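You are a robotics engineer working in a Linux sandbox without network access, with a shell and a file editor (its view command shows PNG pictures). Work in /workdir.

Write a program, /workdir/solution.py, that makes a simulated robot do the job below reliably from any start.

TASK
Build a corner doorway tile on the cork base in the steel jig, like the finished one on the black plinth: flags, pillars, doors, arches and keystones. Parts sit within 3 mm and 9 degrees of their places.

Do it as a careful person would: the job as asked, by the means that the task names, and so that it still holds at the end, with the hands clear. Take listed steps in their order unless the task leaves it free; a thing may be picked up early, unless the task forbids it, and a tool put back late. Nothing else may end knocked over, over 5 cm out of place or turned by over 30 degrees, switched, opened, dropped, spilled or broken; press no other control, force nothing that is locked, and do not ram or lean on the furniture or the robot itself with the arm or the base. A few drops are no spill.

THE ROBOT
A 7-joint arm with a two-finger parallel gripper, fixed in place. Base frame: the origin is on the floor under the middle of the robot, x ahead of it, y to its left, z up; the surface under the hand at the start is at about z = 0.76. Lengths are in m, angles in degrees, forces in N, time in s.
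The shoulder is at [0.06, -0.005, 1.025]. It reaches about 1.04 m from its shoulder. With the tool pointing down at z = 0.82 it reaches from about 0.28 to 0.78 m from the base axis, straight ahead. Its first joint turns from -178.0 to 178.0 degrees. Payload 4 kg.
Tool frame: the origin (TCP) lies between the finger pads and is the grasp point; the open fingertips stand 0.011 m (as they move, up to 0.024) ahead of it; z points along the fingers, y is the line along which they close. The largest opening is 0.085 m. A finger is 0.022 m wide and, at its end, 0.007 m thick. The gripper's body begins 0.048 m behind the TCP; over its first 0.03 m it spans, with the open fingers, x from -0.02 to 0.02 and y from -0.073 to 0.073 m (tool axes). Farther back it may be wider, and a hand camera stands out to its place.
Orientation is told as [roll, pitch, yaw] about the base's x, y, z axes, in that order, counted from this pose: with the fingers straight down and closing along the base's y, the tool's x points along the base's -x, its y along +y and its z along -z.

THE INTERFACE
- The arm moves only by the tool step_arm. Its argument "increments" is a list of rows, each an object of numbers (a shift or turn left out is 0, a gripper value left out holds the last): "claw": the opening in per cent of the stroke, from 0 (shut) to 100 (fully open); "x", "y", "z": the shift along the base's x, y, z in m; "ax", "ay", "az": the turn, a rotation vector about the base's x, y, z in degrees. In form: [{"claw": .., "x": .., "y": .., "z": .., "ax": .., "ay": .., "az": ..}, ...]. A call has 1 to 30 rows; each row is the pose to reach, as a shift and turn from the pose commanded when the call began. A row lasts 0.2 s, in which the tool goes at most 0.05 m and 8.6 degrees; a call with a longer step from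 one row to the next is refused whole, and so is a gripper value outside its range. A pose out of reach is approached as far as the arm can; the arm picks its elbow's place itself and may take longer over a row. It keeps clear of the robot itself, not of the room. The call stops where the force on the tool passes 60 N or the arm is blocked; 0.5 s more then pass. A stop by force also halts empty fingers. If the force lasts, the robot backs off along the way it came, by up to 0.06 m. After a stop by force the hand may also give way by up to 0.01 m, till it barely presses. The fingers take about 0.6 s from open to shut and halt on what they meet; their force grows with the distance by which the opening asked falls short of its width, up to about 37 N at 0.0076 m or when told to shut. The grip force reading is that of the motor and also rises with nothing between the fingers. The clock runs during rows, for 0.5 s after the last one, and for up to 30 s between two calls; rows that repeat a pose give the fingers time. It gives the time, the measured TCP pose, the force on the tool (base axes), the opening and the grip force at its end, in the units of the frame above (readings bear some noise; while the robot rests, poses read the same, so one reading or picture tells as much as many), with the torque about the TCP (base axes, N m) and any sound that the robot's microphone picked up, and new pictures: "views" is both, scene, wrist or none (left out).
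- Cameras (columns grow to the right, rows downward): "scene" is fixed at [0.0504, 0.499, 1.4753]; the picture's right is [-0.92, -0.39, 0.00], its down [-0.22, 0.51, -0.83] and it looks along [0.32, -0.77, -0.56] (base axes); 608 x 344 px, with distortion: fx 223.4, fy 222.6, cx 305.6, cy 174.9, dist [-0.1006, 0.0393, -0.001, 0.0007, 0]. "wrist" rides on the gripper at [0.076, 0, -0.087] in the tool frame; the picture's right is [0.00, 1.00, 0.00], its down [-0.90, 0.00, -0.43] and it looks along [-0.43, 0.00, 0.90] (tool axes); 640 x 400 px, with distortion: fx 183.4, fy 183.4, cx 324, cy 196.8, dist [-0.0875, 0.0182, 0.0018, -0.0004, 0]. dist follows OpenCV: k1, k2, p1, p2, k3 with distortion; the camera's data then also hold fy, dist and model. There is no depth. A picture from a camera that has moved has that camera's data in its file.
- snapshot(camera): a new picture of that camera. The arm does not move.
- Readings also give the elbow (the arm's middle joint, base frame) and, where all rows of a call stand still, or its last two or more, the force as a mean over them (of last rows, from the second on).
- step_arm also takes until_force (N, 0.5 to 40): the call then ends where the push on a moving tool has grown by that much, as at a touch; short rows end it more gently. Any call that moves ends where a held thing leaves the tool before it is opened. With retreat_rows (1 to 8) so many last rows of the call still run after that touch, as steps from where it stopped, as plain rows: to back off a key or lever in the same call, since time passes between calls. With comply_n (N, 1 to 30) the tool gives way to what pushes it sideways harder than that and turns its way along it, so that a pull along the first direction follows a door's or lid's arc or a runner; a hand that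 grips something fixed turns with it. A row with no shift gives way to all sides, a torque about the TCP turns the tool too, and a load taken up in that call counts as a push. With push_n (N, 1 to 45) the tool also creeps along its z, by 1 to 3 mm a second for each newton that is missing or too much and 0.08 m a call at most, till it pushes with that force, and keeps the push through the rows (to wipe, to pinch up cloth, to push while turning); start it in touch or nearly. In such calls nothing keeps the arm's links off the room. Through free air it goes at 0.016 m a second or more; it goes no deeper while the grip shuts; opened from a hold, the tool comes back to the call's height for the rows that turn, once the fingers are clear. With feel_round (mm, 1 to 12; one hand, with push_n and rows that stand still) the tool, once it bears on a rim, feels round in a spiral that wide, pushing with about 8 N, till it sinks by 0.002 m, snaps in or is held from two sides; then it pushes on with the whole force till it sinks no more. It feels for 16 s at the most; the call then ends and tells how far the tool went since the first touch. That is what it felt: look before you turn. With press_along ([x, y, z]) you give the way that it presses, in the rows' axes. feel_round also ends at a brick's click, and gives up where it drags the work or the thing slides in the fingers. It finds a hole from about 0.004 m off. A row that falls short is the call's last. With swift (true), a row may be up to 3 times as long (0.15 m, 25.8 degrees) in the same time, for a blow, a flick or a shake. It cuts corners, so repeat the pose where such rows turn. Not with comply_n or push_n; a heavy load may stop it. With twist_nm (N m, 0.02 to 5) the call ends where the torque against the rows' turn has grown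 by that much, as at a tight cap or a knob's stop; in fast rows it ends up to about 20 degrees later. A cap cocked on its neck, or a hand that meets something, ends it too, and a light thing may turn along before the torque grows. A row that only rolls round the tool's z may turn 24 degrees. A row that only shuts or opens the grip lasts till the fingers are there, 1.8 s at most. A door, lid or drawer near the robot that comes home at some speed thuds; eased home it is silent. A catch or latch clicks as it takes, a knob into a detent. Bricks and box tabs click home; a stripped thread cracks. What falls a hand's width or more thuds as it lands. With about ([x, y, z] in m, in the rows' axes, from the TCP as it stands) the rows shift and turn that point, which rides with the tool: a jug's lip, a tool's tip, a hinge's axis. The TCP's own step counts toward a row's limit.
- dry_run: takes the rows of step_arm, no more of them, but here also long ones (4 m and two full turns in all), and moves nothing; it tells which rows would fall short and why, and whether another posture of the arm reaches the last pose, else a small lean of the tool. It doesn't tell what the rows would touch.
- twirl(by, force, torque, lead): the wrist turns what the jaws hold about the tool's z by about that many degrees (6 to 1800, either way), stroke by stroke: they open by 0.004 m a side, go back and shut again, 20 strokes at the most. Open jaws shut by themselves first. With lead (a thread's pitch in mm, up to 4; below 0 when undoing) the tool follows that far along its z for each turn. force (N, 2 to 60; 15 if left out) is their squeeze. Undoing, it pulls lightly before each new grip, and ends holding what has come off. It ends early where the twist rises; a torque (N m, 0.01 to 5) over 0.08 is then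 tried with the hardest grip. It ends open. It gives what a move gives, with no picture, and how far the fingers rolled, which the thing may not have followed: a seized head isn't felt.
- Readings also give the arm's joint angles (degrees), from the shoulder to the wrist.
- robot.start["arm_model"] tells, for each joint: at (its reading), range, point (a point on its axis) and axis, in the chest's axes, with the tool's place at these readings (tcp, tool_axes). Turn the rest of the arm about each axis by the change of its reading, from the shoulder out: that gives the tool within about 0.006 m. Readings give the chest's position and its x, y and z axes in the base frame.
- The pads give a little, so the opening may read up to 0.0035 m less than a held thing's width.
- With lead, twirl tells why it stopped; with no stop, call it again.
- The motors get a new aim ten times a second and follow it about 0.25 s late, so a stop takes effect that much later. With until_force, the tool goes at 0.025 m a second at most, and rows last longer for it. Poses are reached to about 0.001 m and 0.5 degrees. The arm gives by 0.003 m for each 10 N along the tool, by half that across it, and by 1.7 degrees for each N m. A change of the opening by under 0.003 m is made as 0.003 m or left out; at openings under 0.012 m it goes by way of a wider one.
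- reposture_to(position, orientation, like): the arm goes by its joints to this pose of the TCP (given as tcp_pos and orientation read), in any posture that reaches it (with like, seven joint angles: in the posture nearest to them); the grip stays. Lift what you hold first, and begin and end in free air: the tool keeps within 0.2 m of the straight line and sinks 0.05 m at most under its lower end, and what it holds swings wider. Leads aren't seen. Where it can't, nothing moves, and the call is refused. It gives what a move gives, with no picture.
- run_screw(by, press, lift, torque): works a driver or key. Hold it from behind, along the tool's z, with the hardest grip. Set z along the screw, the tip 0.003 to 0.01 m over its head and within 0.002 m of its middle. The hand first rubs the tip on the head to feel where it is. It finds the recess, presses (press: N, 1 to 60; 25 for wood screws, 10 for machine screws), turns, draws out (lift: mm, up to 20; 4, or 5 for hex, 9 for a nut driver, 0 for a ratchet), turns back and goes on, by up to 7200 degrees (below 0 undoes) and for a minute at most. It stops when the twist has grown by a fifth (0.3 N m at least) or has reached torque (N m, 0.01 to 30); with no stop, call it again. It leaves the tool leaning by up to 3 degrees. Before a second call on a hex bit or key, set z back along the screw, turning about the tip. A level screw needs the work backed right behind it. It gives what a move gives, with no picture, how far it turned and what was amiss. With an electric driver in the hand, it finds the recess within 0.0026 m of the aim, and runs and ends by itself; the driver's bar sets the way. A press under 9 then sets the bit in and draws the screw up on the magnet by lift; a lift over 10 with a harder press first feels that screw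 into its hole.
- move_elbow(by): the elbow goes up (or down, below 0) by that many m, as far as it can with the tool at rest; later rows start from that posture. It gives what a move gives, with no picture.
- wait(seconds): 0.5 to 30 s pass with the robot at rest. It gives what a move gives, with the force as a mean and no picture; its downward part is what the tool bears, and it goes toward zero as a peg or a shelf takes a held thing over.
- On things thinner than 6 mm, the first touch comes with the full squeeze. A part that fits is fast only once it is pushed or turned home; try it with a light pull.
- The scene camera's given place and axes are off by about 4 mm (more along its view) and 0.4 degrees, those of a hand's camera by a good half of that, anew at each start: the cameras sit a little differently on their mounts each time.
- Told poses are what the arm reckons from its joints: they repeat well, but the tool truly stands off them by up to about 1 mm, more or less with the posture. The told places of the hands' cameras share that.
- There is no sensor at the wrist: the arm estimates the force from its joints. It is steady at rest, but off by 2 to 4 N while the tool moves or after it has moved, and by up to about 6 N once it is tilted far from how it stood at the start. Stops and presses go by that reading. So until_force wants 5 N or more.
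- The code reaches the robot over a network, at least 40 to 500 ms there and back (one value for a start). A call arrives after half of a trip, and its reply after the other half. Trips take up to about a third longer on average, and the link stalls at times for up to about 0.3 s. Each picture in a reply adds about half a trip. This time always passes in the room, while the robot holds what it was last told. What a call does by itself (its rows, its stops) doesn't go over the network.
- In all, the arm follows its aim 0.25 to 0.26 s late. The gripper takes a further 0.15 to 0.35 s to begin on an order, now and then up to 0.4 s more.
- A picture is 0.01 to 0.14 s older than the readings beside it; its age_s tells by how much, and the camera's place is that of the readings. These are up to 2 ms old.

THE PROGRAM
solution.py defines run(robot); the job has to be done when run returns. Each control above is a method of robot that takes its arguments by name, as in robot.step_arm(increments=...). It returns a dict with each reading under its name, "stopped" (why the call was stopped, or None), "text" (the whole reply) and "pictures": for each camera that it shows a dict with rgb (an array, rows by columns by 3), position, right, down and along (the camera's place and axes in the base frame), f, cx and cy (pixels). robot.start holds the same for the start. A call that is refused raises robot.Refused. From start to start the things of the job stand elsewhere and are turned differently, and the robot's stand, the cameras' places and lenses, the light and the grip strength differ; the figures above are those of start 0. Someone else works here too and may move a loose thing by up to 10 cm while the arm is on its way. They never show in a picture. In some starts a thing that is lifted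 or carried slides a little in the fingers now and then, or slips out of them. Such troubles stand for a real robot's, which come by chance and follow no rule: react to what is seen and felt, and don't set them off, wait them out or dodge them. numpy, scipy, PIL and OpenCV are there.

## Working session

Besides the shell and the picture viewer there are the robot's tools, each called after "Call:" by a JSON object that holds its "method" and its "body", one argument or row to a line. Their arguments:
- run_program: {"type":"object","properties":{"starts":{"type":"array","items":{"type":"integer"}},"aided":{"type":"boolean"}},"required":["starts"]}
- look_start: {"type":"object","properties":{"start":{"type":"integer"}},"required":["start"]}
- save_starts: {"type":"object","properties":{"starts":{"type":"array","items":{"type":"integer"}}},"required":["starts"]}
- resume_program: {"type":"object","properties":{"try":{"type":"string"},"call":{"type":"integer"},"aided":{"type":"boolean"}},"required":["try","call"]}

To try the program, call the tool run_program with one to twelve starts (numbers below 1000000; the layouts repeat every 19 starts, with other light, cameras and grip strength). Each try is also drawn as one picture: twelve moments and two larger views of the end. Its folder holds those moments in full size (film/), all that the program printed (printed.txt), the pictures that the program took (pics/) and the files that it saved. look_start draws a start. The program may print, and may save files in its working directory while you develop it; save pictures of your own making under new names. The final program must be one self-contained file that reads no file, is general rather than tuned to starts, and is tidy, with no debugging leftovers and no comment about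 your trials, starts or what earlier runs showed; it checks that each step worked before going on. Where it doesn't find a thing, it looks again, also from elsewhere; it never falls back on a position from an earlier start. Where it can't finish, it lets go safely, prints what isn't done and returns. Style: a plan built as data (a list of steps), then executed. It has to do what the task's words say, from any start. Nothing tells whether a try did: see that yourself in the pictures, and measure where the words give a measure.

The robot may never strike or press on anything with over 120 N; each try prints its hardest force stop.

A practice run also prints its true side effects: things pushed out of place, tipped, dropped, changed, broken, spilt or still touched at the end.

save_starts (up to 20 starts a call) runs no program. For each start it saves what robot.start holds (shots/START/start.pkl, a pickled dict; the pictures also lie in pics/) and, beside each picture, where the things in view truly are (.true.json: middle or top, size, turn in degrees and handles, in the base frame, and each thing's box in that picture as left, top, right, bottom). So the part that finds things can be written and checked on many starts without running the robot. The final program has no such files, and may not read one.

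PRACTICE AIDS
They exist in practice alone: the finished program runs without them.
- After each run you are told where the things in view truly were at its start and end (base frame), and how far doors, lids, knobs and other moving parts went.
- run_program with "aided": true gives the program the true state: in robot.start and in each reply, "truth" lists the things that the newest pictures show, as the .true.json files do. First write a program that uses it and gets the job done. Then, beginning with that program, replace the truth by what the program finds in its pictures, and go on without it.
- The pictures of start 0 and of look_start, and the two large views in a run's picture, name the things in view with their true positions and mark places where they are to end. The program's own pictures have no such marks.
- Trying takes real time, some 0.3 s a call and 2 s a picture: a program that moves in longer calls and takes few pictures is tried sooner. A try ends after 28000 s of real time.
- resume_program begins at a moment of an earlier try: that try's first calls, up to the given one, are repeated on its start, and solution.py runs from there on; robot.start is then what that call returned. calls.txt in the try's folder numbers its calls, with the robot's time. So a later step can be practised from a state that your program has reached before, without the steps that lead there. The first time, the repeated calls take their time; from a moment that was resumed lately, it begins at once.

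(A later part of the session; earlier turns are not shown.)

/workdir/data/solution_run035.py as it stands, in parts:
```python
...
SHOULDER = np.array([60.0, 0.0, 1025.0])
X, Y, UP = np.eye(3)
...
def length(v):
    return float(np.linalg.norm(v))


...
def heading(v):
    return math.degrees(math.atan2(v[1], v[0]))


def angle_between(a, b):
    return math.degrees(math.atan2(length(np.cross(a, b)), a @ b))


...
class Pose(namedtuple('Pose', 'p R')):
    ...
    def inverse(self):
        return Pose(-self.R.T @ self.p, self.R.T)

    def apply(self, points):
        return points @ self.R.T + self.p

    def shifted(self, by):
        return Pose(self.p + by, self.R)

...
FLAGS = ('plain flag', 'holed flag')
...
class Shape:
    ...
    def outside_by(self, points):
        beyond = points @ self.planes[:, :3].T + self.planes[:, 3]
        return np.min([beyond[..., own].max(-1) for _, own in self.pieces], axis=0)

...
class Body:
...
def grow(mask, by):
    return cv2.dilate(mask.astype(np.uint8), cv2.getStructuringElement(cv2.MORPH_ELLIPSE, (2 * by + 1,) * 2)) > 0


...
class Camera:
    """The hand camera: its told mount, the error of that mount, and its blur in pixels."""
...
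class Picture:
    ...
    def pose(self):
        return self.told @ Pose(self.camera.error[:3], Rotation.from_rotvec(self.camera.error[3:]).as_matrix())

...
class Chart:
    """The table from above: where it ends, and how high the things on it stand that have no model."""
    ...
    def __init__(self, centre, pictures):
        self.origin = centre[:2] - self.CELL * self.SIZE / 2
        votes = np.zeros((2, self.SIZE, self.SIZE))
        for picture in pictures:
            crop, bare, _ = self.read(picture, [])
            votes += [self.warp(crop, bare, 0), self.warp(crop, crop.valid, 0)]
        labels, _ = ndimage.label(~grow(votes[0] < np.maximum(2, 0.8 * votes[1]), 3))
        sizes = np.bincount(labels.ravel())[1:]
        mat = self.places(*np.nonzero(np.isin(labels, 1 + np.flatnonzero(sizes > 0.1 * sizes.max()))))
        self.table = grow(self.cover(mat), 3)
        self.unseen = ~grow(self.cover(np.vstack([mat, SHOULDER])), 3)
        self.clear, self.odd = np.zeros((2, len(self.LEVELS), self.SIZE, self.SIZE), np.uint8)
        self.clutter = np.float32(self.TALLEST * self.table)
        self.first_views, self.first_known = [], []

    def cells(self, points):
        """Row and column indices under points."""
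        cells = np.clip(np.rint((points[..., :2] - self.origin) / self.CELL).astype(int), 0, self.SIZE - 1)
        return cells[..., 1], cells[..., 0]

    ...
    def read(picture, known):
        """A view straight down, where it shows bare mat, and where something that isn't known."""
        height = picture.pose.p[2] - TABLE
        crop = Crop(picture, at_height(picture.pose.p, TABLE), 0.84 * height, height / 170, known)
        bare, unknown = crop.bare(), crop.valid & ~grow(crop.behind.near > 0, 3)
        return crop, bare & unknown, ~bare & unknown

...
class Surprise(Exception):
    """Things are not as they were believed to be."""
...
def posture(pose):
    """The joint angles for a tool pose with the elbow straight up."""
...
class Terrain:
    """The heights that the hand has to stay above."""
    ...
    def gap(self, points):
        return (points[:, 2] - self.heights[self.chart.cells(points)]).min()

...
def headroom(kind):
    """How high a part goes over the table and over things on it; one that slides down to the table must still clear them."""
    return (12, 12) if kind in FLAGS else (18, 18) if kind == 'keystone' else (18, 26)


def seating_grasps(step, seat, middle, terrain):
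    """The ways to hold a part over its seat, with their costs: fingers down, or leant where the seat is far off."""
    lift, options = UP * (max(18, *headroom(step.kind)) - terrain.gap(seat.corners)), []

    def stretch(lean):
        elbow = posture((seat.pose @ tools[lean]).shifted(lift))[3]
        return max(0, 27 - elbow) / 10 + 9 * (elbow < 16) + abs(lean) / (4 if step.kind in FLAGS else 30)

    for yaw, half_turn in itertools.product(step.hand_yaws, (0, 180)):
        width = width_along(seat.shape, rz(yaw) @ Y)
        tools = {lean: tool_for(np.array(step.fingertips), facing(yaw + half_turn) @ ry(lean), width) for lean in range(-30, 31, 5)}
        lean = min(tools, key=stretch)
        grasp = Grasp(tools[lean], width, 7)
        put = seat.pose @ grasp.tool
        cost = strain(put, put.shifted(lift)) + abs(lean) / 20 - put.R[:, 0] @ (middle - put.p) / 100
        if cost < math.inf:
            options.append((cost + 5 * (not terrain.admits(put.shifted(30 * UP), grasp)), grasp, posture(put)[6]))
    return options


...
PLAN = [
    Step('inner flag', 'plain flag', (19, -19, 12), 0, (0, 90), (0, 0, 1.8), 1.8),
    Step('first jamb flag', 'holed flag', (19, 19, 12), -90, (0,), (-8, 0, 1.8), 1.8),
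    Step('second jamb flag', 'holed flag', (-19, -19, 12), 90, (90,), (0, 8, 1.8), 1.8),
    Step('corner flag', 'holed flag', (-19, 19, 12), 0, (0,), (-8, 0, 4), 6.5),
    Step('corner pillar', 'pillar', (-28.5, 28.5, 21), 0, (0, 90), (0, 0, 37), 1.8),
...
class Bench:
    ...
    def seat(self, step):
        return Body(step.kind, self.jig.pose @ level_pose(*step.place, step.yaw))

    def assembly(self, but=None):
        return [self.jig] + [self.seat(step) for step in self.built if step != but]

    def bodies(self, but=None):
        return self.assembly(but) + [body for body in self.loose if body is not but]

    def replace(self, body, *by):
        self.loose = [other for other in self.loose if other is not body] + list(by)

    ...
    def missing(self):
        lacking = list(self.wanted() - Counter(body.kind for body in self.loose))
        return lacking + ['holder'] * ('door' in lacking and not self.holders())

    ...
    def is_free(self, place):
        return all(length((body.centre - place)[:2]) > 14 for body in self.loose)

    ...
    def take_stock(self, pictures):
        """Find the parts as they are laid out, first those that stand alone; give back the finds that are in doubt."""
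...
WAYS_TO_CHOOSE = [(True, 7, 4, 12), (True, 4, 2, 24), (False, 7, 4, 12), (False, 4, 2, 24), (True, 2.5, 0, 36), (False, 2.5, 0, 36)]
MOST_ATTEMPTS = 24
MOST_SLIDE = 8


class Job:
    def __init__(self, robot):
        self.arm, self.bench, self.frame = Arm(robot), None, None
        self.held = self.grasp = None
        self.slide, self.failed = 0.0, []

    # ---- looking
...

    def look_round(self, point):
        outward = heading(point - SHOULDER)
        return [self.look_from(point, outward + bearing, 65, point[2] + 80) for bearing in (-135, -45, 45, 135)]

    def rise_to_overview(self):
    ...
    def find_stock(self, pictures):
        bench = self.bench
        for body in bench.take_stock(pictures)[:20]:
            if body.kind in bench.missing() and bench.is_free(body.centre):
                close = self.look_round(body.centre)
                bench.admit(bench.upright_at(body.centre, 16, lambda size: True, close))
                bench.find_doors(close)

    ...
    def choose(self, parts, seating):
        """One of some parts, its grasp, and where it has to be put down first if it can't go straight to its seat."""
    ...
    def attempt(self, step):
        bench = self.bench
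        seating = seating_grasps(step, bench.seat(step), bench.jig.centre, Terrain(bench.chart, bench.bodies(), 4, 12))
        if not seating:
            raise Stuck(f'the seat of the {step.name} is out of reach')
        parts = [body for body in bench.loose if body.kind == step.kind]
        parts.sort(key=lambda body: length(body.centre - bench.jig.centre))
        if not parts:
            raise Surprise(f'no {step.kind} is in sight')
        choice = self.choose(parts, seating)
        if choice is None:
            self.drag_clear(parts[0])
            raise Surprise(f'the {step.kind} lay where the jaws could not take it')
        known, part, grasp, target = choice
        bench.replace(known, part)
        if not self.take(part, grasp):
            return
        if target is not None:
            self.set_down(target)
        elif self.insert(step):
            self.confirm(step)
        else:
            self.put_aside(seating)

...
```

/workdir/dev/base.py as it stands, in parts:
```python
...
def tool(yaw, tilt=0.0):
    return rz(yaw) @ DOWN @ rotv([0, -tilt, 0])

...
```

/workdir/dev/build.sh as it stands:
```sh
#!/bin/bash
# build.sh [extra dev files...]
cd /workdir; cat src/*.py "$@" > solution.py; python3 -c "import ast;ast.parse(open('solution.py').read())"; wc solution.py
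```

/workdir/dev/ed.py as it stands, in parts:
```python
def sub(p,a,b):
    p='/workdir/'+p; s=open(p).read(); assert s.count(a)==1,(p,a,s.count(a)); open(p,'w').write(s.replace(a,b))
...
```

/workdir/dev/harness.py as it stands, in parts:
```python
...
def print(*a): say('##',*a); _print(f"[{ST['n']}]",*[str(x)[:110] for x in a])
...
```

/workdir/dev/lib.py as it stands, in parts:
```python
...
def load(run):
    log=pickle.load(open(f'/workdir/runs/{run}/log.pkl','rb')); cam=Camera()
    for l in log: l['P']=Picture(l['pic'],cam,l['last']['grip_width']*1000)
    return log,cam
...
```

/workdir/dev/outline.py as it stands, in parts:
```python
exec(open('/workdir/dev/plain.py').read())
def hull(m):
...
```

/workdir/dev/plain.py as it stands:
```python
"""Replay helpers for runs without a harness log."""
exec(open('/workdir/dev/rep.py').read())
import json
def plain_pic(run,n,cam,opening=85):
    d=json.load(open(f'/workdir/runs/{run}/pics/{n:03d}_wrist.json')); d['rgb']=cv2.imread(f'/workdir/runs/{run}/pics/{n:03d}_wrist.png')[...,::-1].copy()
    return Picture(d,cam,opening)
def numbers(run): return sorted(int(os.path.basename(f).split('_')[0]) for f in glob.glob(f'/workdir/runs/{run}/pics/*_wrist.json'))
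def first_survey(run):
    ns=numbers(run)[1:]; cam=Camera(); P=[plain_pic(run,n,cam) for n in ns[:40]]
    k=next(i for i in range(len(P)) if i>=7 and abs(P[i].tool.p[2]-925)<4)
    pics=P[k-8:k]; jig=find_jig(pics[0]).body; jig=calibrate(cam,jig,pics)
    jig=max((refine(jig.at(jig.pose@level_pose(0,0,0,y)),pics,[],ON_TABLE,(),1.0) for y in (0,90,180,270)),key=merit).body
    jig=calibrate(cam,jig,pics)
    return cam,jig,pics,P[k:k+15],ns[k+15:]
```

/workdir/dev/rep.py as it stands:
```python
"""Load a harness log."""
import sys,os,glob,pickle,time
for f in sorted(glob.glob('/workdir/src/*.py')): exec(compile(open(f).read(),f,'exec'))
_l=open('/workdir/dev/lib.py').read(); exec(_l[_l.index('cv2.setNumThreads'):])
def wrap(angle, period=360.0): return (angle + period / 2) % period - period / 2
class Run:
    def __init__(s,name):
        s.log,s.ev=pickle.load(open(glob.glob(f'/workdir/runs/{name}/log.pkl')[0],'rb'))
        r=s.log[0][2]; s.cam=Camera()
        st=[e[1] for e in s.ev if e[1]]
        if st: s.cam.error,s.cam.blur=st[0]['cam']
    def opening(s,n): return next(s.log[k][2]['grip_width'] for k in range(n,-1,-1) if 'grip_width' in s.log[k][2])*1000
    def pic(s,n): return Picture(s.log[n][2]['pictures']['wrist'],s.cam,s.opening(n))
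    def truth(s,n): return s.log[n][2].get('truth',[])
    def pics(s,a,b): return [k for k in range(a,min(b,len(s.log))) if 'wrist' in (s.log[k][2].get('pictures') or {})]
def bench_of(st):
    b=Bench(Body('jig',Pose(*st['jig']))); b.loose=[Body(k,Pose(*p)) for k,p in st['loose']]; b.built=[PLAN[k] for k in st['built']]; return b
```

View /tmp/a.png

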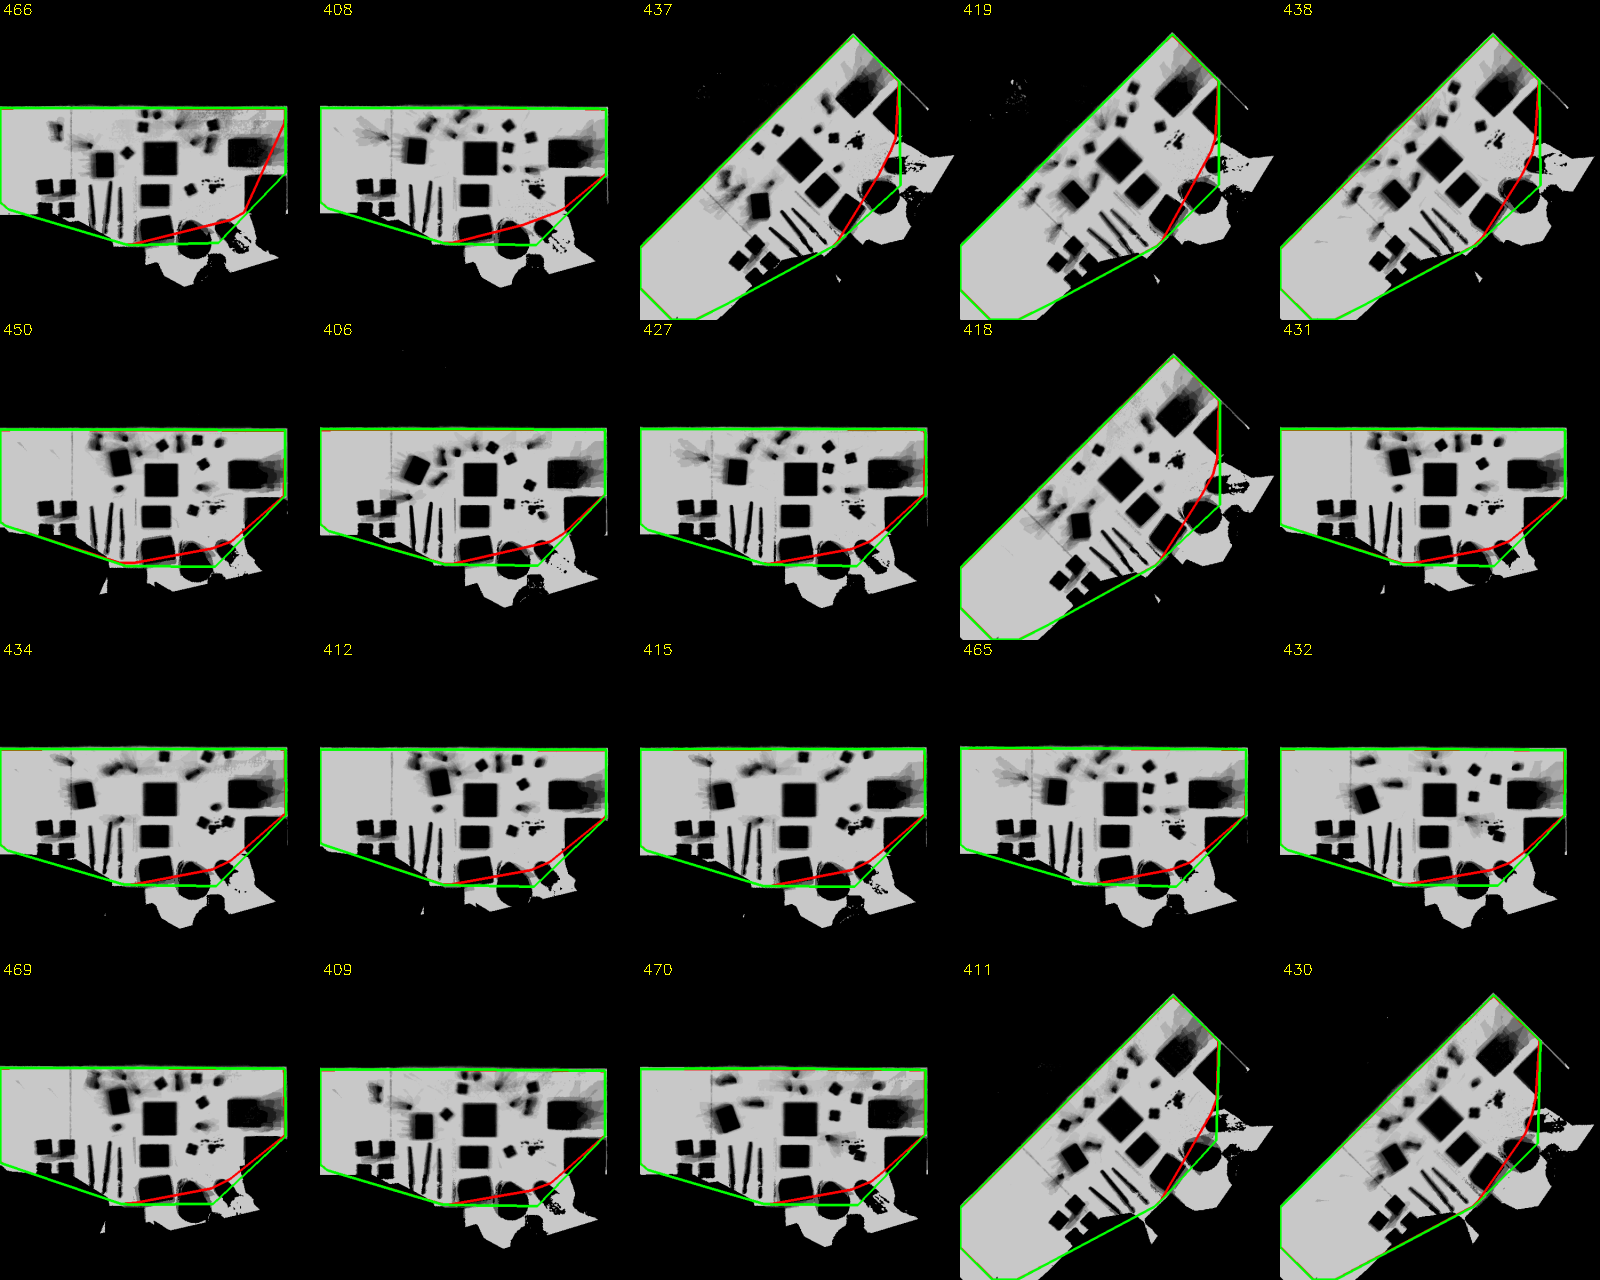

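```bash
cd /workdir; export OMP_NUM_THREADS=1 OPENBLAS_NUM_THREADS=1; cat dev/ed.py; cat > /tmp/e.py <<'E'
exec(open('/workdir/dev/ed.py').read())
sub(D,"""        labels, _ = ndimage.label(~grow(votes[0] < np.maximum(2, 0.8 * votes[1]), 3))
""","""        labels, _ = ndimage.label(~grow(ndimage.median_filter(votes[0] < np.maximum(2, 0.6 * votes[1]), 5), 3))
""")
sub(F,"""        return max(0, 27 - elbow) / 10 + 9 * (elbow < 16) + abs(lean) / (4 if step.kind in FLAGS else 30)
""","""        slant = abs(lean) / (4 if step.kind in FLAGS else 30) + max(0, abs(lean) - 30) / 2
        return max(0, 27 - elbow) / 10 + 9 * (elbow < 16) + slant
""")
sub(F,"for lean in range(-30, 31, 5)}","for lean in range(-40, 41, 5)}")
sub(F,"""        lean = min(tools, key=stretch)
""","""        lean = min(tools, key=stretch)
""")
E
python3 /tmp/e.py
cat > /tmp/r469b.py <<'E'
exec(open('/workdir/dev/plain.py').read())
e,bl,jp,clutter,table,unseen,origin,loose=pickle.load(open('/tmp/469.pkl','rb'))
c=Chart.__new__(Chart); c.clutter,c.table,c.unseen,c.origin=clutter,table,unseen,origin
for far in (-2,0,1,2,3,4,5,6,7,8):
  b=Bench(Body('jig',Pose(*jp).shifted(-far*Y))); b.chart=c; b.loose=[Body(k,Pose(*p)) for k,p in loose]
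  job=Job.__new__(Job); job.bench=b; job.failed=[]; job.frame=b.jig.pose; out=[]
  for k,step in enumerate(PLAN):
    b.built=PLAN[:k]; seat=b.seat(step); T=Terrain(b.chart,b.bodies(),4,12)
    S=seating_grasps(step,seat,b.jig.centre,T)
    lift=UP * (max(18, *headroom(step.kind)) - T.gap(seat.corners))
    parts=sorted([x for x in b.loose if x.kind==step.kind],key=lambda x:length(x.centre-b.jig.centre))
    ch=job.choose(parts,S) if S else None
    if ch is None: out.append('NONE'); b.replace(parts[0]); continue
    known,part,g,target=ch; b.replace(known)
    put=seat.pose@g.tool; pts=put.apply(g.hand)
    clear=min(x.shape.outside_by(x.pose.inverse().apply(pts)).min() for x in b.assembly())
    out.append(f"{angle_between(g.tool.R[:,2],-UP):.0f}/{posture(put.shifted(lift))[3]:.0f}"+(f"/c{clear:.0f}" if step.kind=='door' else '')+('T' if target else ''))
  print(far,' '.join(out),flush=True)
E
time python3 /tmp/r469b.py; cat /tmp/votes.log
```

```text
def sub(p,a,b):
    p='/workdir/'+p; s=open(p).read(); assert s.count(a)==1,(p,a,s.count(a)); open(p,'w').write(s.replace(a,b))
def between(p,a,b,new):
    p='/workdir/'+p; s=open(p).read(); i=s.index(a); j=s.index(b,i) if b else len(s); open(p,'w').write(s[:i]+new+s[j:])
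A,B,C,D,E,F,G,H=('src/'+n+'.py' for n in 'a_geometry b_shapes c_vision d_search e_arm f_grasps g_bench h_job'.split())
-2 0/46 0/19 0/40 30/37T 10/40 15/27 0/42 30/17/c5 5/31/c3 30/24 0/29 30/25 5/37
0 0/46 0/17 0/39 30/36T 10/39 20/27 0/42 35/19/c4 5/30/c3 30/22 0/28 30/24 5/36
1 0/45 0/16 0/39 30/36T 10/39 20/26 0/41 35/18/c4 5/29/c3 30/22 0/28 30/23 5/36
2 0/45 5/35 0/38 30/35T 10/38 20/26 0/41 35/17/c4 5/29/c3 30/21 0/27 30/22 5/35
3 0/44 5/35 0/38 30/35T 10/38 20/25 0/40 40/18/c2 5/28/c3 30/20 0/26 30/22 5/35
4 0/44 5/34 0/37 30/34T 10/37 20/24 0/40 40/17/c2 5/27/c3 30/19 0/26 30/21 5/34
5 0/44 5/34 0/37 30/33T 10/37 20/24 0/39 40/16/c2 5/27/c3 30/18 5/40 30/20 5/34
6 0/43 5/33 0/36 30/33T 10/37 20/23 0/39 NONE 5/26/c3 30/17 5/40 30/19 5/33
7 0/43 5/33 0/36 30/32T 10/36 20/22 0/39 NONE 5/26/c3 0/0T 5/39 30/18 5/33
8 0/42 5/32 0/35 30/32T 10/36 20/21 0/38 NONE 10/40/c6 0/0T 5/39 30/17 5/32
real	0m23.951s
user	0m23.447s
sys	0m0.320s
```

```bash
cd /workdir; export OMP_NUM_THREADS=1 OPENBLAS_NUM_THREADS=1; cat > /tmp/p.py <<'E'
import json,glob,os,numpy as np,cv2,sys
run='035_start469'
ns=sorted(int(os.path.basename(f).split('_')[0]) for f in glob.glob(f'/workdir/runs/{run}/pics/*_wrist.json'))
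print(' '.join(f"{n}:{(np.array(json.load(open(f'/workdir/runs/{run}/pics/{n:03d}_wrist.json'))['position'])*1000).round().astype(int).tolist()}".replace(' ','') for n in ns[24:46]))
ims=[cv2.imread(f'/workdir/runs/{run}/pics/{n:03d}_wrist.png') for n in ns[32:41]]
for im,n in zip(ims,ns[32:41]): cv2.putText(im,str(n),(5,20),0,.7,(0,255,255),2)
cv2.imwrite('/tmp/a.png',cv2.resize(np.vstack([np.hstack(ims[k:k+3]) for k in (0,3,6)]),None,fx=.8,fy=.8,interpolation=cv2.INTER_AREA))
E
python3 /tmp/p.py; sed -n 50,100p runs/035_start469/calls.txt | tr '\n' ';'
```

```text
61:[-91,-676,1106] 64:[391,-622,926] 66:[345,-565,908] 68:[441,-577,886] 75:[201,-733,899] 86:[200,-587,956] 89:[132,-656,932] 91:[220,-676,1067] 93:[296,-526,899] 96:[416,-529,900] 98:[353,-612,887] 111:[492,-575,1012] 113:[358,-576,1013] 115:[230,-575,1011] 117:[100,-576,1011] 119:[-30,-576,1012] 121:[-160,-576,1012] 124:[-151,-737,1012] 126:[-30,-766,1012] 128:[100,-766,1011] 130:[225,-746,1012] 132:[336,-711,1012]
50 68.2 s step_arm;51 68.2 s snapshot;52 104.6 s step_arm;53 104.8 s snapshot;54 106.5 s step_arm;55 106.5 s snapshot;56 108.7 s step_arm;57 108.8 s snapshot;58 110.6 s step_arm;59 111.8 s step_arm;60 113.5 s step_arm;61 118.7 s step_arm;62 118.8 s snapshot;63 120.4 s step_arm;64 121.2 s step_arm;65 122.0 s step_arm;66 122.8 s step_arm;67 124.2 s step_arm;68 125.3 s step_arm;69 126.3 s step_arm;70 127.2 s step_arm;71 130.8 s step_arm;72 130.9 s snapshot;73 134.4 s step_arm;74 134.5 s snapshot;75 137.1 s step_arm;76 137.1 s snapshot;77 140.8 s step_arm;78 140.9 s snapshot;79 143.4 s step_arm;80 143.5 s snapshot;81 145.7 s step_arm;82 145.7 s snapshot;83 147.7 s step_arm;84 148.6 s step_arm;85 149.6 s step_arm;86 150.6 s step_arm;87 152.3 s step_arm;88 153.5 s step_arm;89 154.5 s step_arm;90 156.1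 s step_arm;91 158.7 s step_arm;92 160.9 s step_arm;93 161.0 s snapshot;94 162.6 s step_arm;95 162.6 s snapshot;96 164.1 s step_arm;97 164.2 s snapshot;98 165.6 s step_arm;99 165.7 s snapshot;100 167.2 s step_arm;
```

View /tmp/a.png

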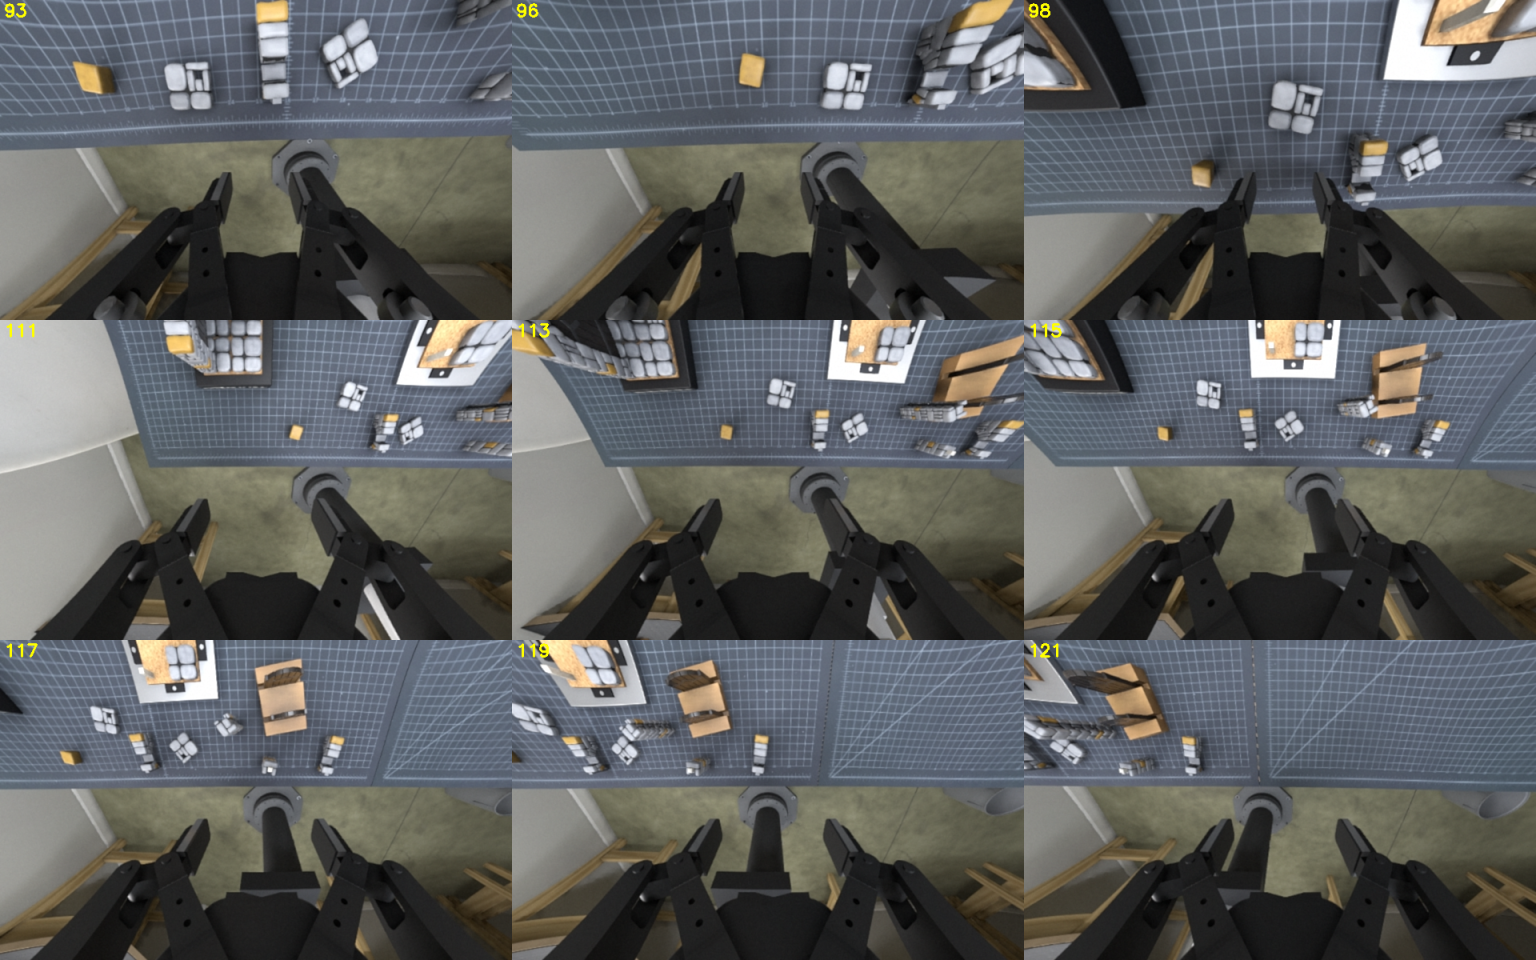

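```bash
cd /workdir; export OMP_NUM_THREADS=1 OPENBLAS_NUM_THREADS=1; cat > /tmp/e.py <<'E'
exec(open('/workdir/dev/ed.py').read())
sub(F,"9 * (elbow < 16) + slant","9 * (elbow < 16) + 9 * (elbow < 14) + slant")
sub(H,"MOST_ATTEMPTS = 24\n","MOST_ATTEMPTS = 24\nMOST_SEARCHES = 4\n")
sub(H,"        self.slide, self.failed = 0.0, []\n","        self.slide, self.failed, self.searches = 0.0, [], 0\n")
sub(H,"""    def look_round(self, point):
        outward = heading(point - SHOULDER)
""","""    def look_round(self, point):
        \"\"\"Four close views of a point, from other sides after each search in vain.\"\"\"
        outward = heading(point - SHOULDER) + 35 * self.searches % 90
""")
sub(H,"""        bench = self.bench
        for body in bench.take_stock(pictures)[:20]:
            if body.kind in bench.missing() and bench.is_free(body.centre):
                close = self.look_round(body.centre)
""","""        bench, visited = self.bench, []
        for body in bench.take_stock(pictures):
            fresh = len(visited) < 12 and all(length((body.centre - place)[:2]) > 12 for place in visited)
            if fresh and body.kind in bench.missing() and bench.is_free(body.centre):
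                visited.append(body.centre)
                close = self.look_round(body.centre)
""")
sub(H,"""        if not parts:
            raise Surprise(f'no {step.kind} is in sight')
""","""        self.searches = 0 if parts else self.searches + 1
        if not parts:
            raise (Stuck if self.searches > MOST_SEARCHES else Surprise)(f'no {step.kind} is in sight')
""")
E
python3 /tmp/e.py; python3 /tmp/r469b.py | tail -4; cat /tmp/votes.log; python3 dev/outline.py | cut -c1-600
cat > /tmp/c2.py <<'E'
exec(open('/workdir/dev/plain.py').read())
run='035_start466'; e,bl,jp=pickle.load(open('/tmp/466.pkl','rb')); cam=Camera(); cam.error,cam.blur=e,bl; jig=Body('jig',Pose(*jp))
ns=numbers(run)[2:25]; pics=[plain_pic(run,n,cam) for n in ns]
for k in range(4):
    c=Chart(jig.pose.p+np.random.randn(3),pics[k%2:]); print(c.table[c.cells(np.array([[414,-404,0.],[600,-370,0],[414,-320,0]]))],c.table.sum())
E
python3 /tmp/c2.py
```

```text
5 0/44 5/34 0/37 30/33T 10/37 20/24 0/39 40/16/c2 5/27/c3 30/18 5/40 30/20 5/34
6 0/43 5/33 0/36 30/33T 10/37 20/23 0/39 40/15/c2 5/26/c3 30/17 5/40 30/19 5/33
7 0/43 5/33 0/36 30/32T 10/36 20/22 0/39 NONE 5/26/c3 0/0T 5/39 30/18 5/33
8 0/42 5/32 0/35 30/32T 10/36 20/21 0/38 NONE 10/40/c6 0/0T 5/39 30/17 5/32
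119 [('304', 398, 0), ('466', 280, 0), ('408', 205, 0), ('437', 199, 0), ('351', 197, 0), ('317', 196, 0), ('393', 184, 0), ('419', 174, 0), ('399', 172, 0), ('438', 168, 0), ('336', 164, 0), ('450', 160, 0), ('324', 157, 0), ('406', 153, 0), ('427', 153, 0), ('305', 152, 0), ('418', 152, 0), ('301', 150, 0), ('431', 148, 0), ('434', 147, 0), ('381', 145, 0), ('342', 143, 0), ('396', 143, 0), ('389', 142, 0), ('412', 142, 0), ('320', 141, 0), ('313', 140, 0), ('380', 139, 0), ('415', 139, 0), ('465', 136, 0), ('400', 135, 0), ('432', 133, 0), ('469', 131, 0), ('394', 130, 0), ('355', 130, 0), 
[ True  True False] 123079
[ True  True False] 123180
[ True  True False] 123204
[ True  True False] 123241
```

View /tmp/a.png

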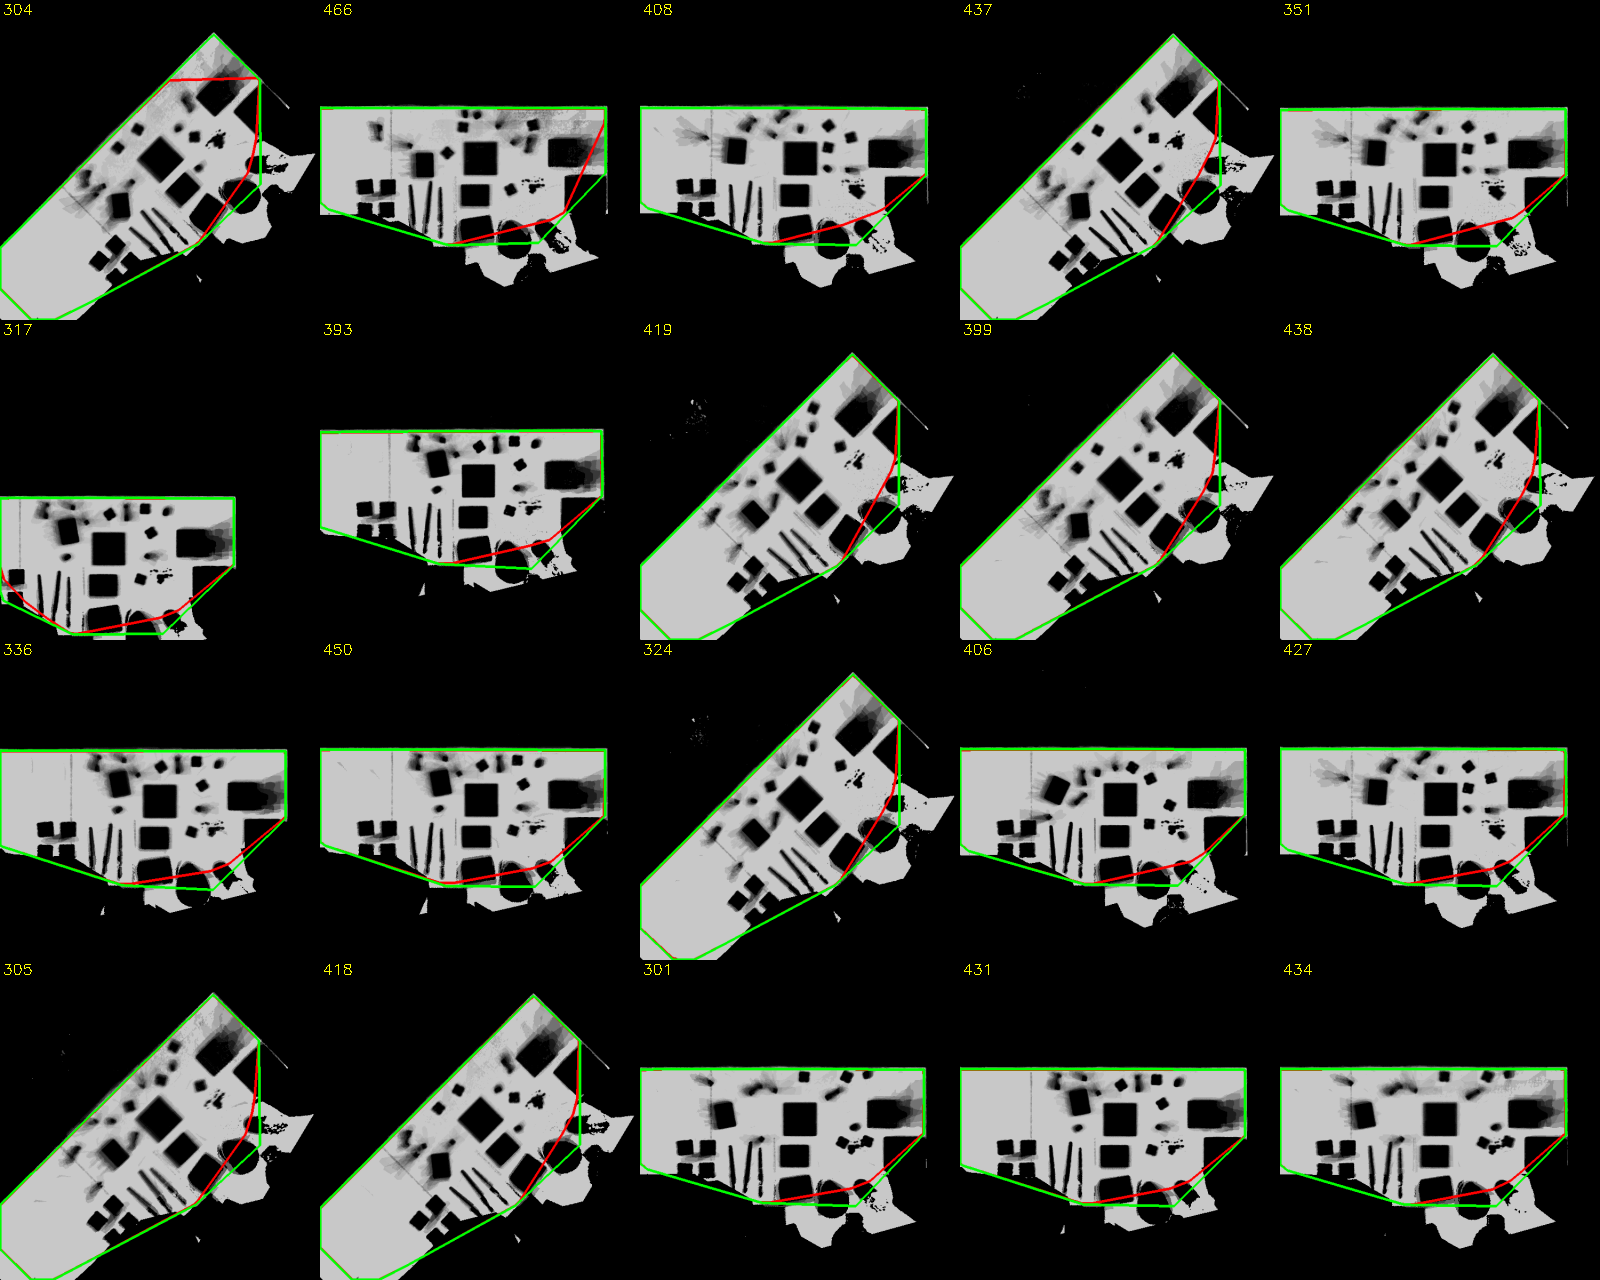

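```bash
cd /workdir; dev/build.sh; python3 -c "import runpy;runpy.run_path('solution.py');print('loads')"; diff data/solution_run035.py solution.py
```

```text
  1868  10874 101281 solution.py
loads
641c641
<         labels, _ = ndimage.label(~grow(votes[0] < np.maximum(2, 0.8 * votes[1]), 3))
---
>         labels, _ = ndimage.label(~grow(ndimage.median_filter(votes[0] < np.maximum(2, 0.6 * votes[1]), 5), 3))
993c993,994
<         return max(0, 27 - elbow) / 10 + 9 * (elbow < 16) + abs(lean) / (4 if step.kind in FLAGS else 30)
---
>         slant = abs(lean) / (4 if step.kind in FLAGS else 30) + max(0, abs(lean) - 30) / 2
>         return max(0, 27 - elbow) / 10 + 9 * (elbow < 16) + 9 * (elbow < 14) + slant
997c998
<         tools = {lean: tool_for(np.array(step.fingertips), facing(yaw + half_turn) @ ry(lean), width) for lean in range(-30, 31, 5)}
---
>         tools = {lean: tool_for(np.array(step.fingertips), facing(yaw + half_turn) @ ry(lean), width) for lean in range(-40, 41, 5)}
1311a1313
> MOST_SEARCHES = 4
1319c1321
<         self.slide, self.failed = 0.0, []
---
>         self.slide, self.failed, self.searches = 0.0, [], 0
1362c1364,1365
<         outward = heading(point - SHOULDER)
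---
>         """Four close views of a point, from other sides after each search in vain."""
>         outward = heading(point - SHOULDER) + 35 * self.searches % 90
1405,1407c1408,1412
<         bench = self.bench
<         for body in bench.take_stock(pictures)[:20]:
<             if body.kind in bench.missing() and bench.is_free(body.centre):
---
>         bench, visited = self.bench, []
>         for body in bench.take_stock(pictures):
>             fresh = len(visited) < 12 and all(length((body.centre - place)[:2]) > 12 for place in visited)
>             if fresh and body.kind in bench.missing() and bench.is_free(body.centre):
>                 visited.append(body.centre)
1705a1711
>         self.searches = 0 if parts else self.searches + 1
1707c1713
<             raise Surprise(f'no {step.kind} is in sight')
---
>             raise (Stuck if self.searches > MOST_SEARCHES else Surprise)(f'no {step.kind} is in sight')
```

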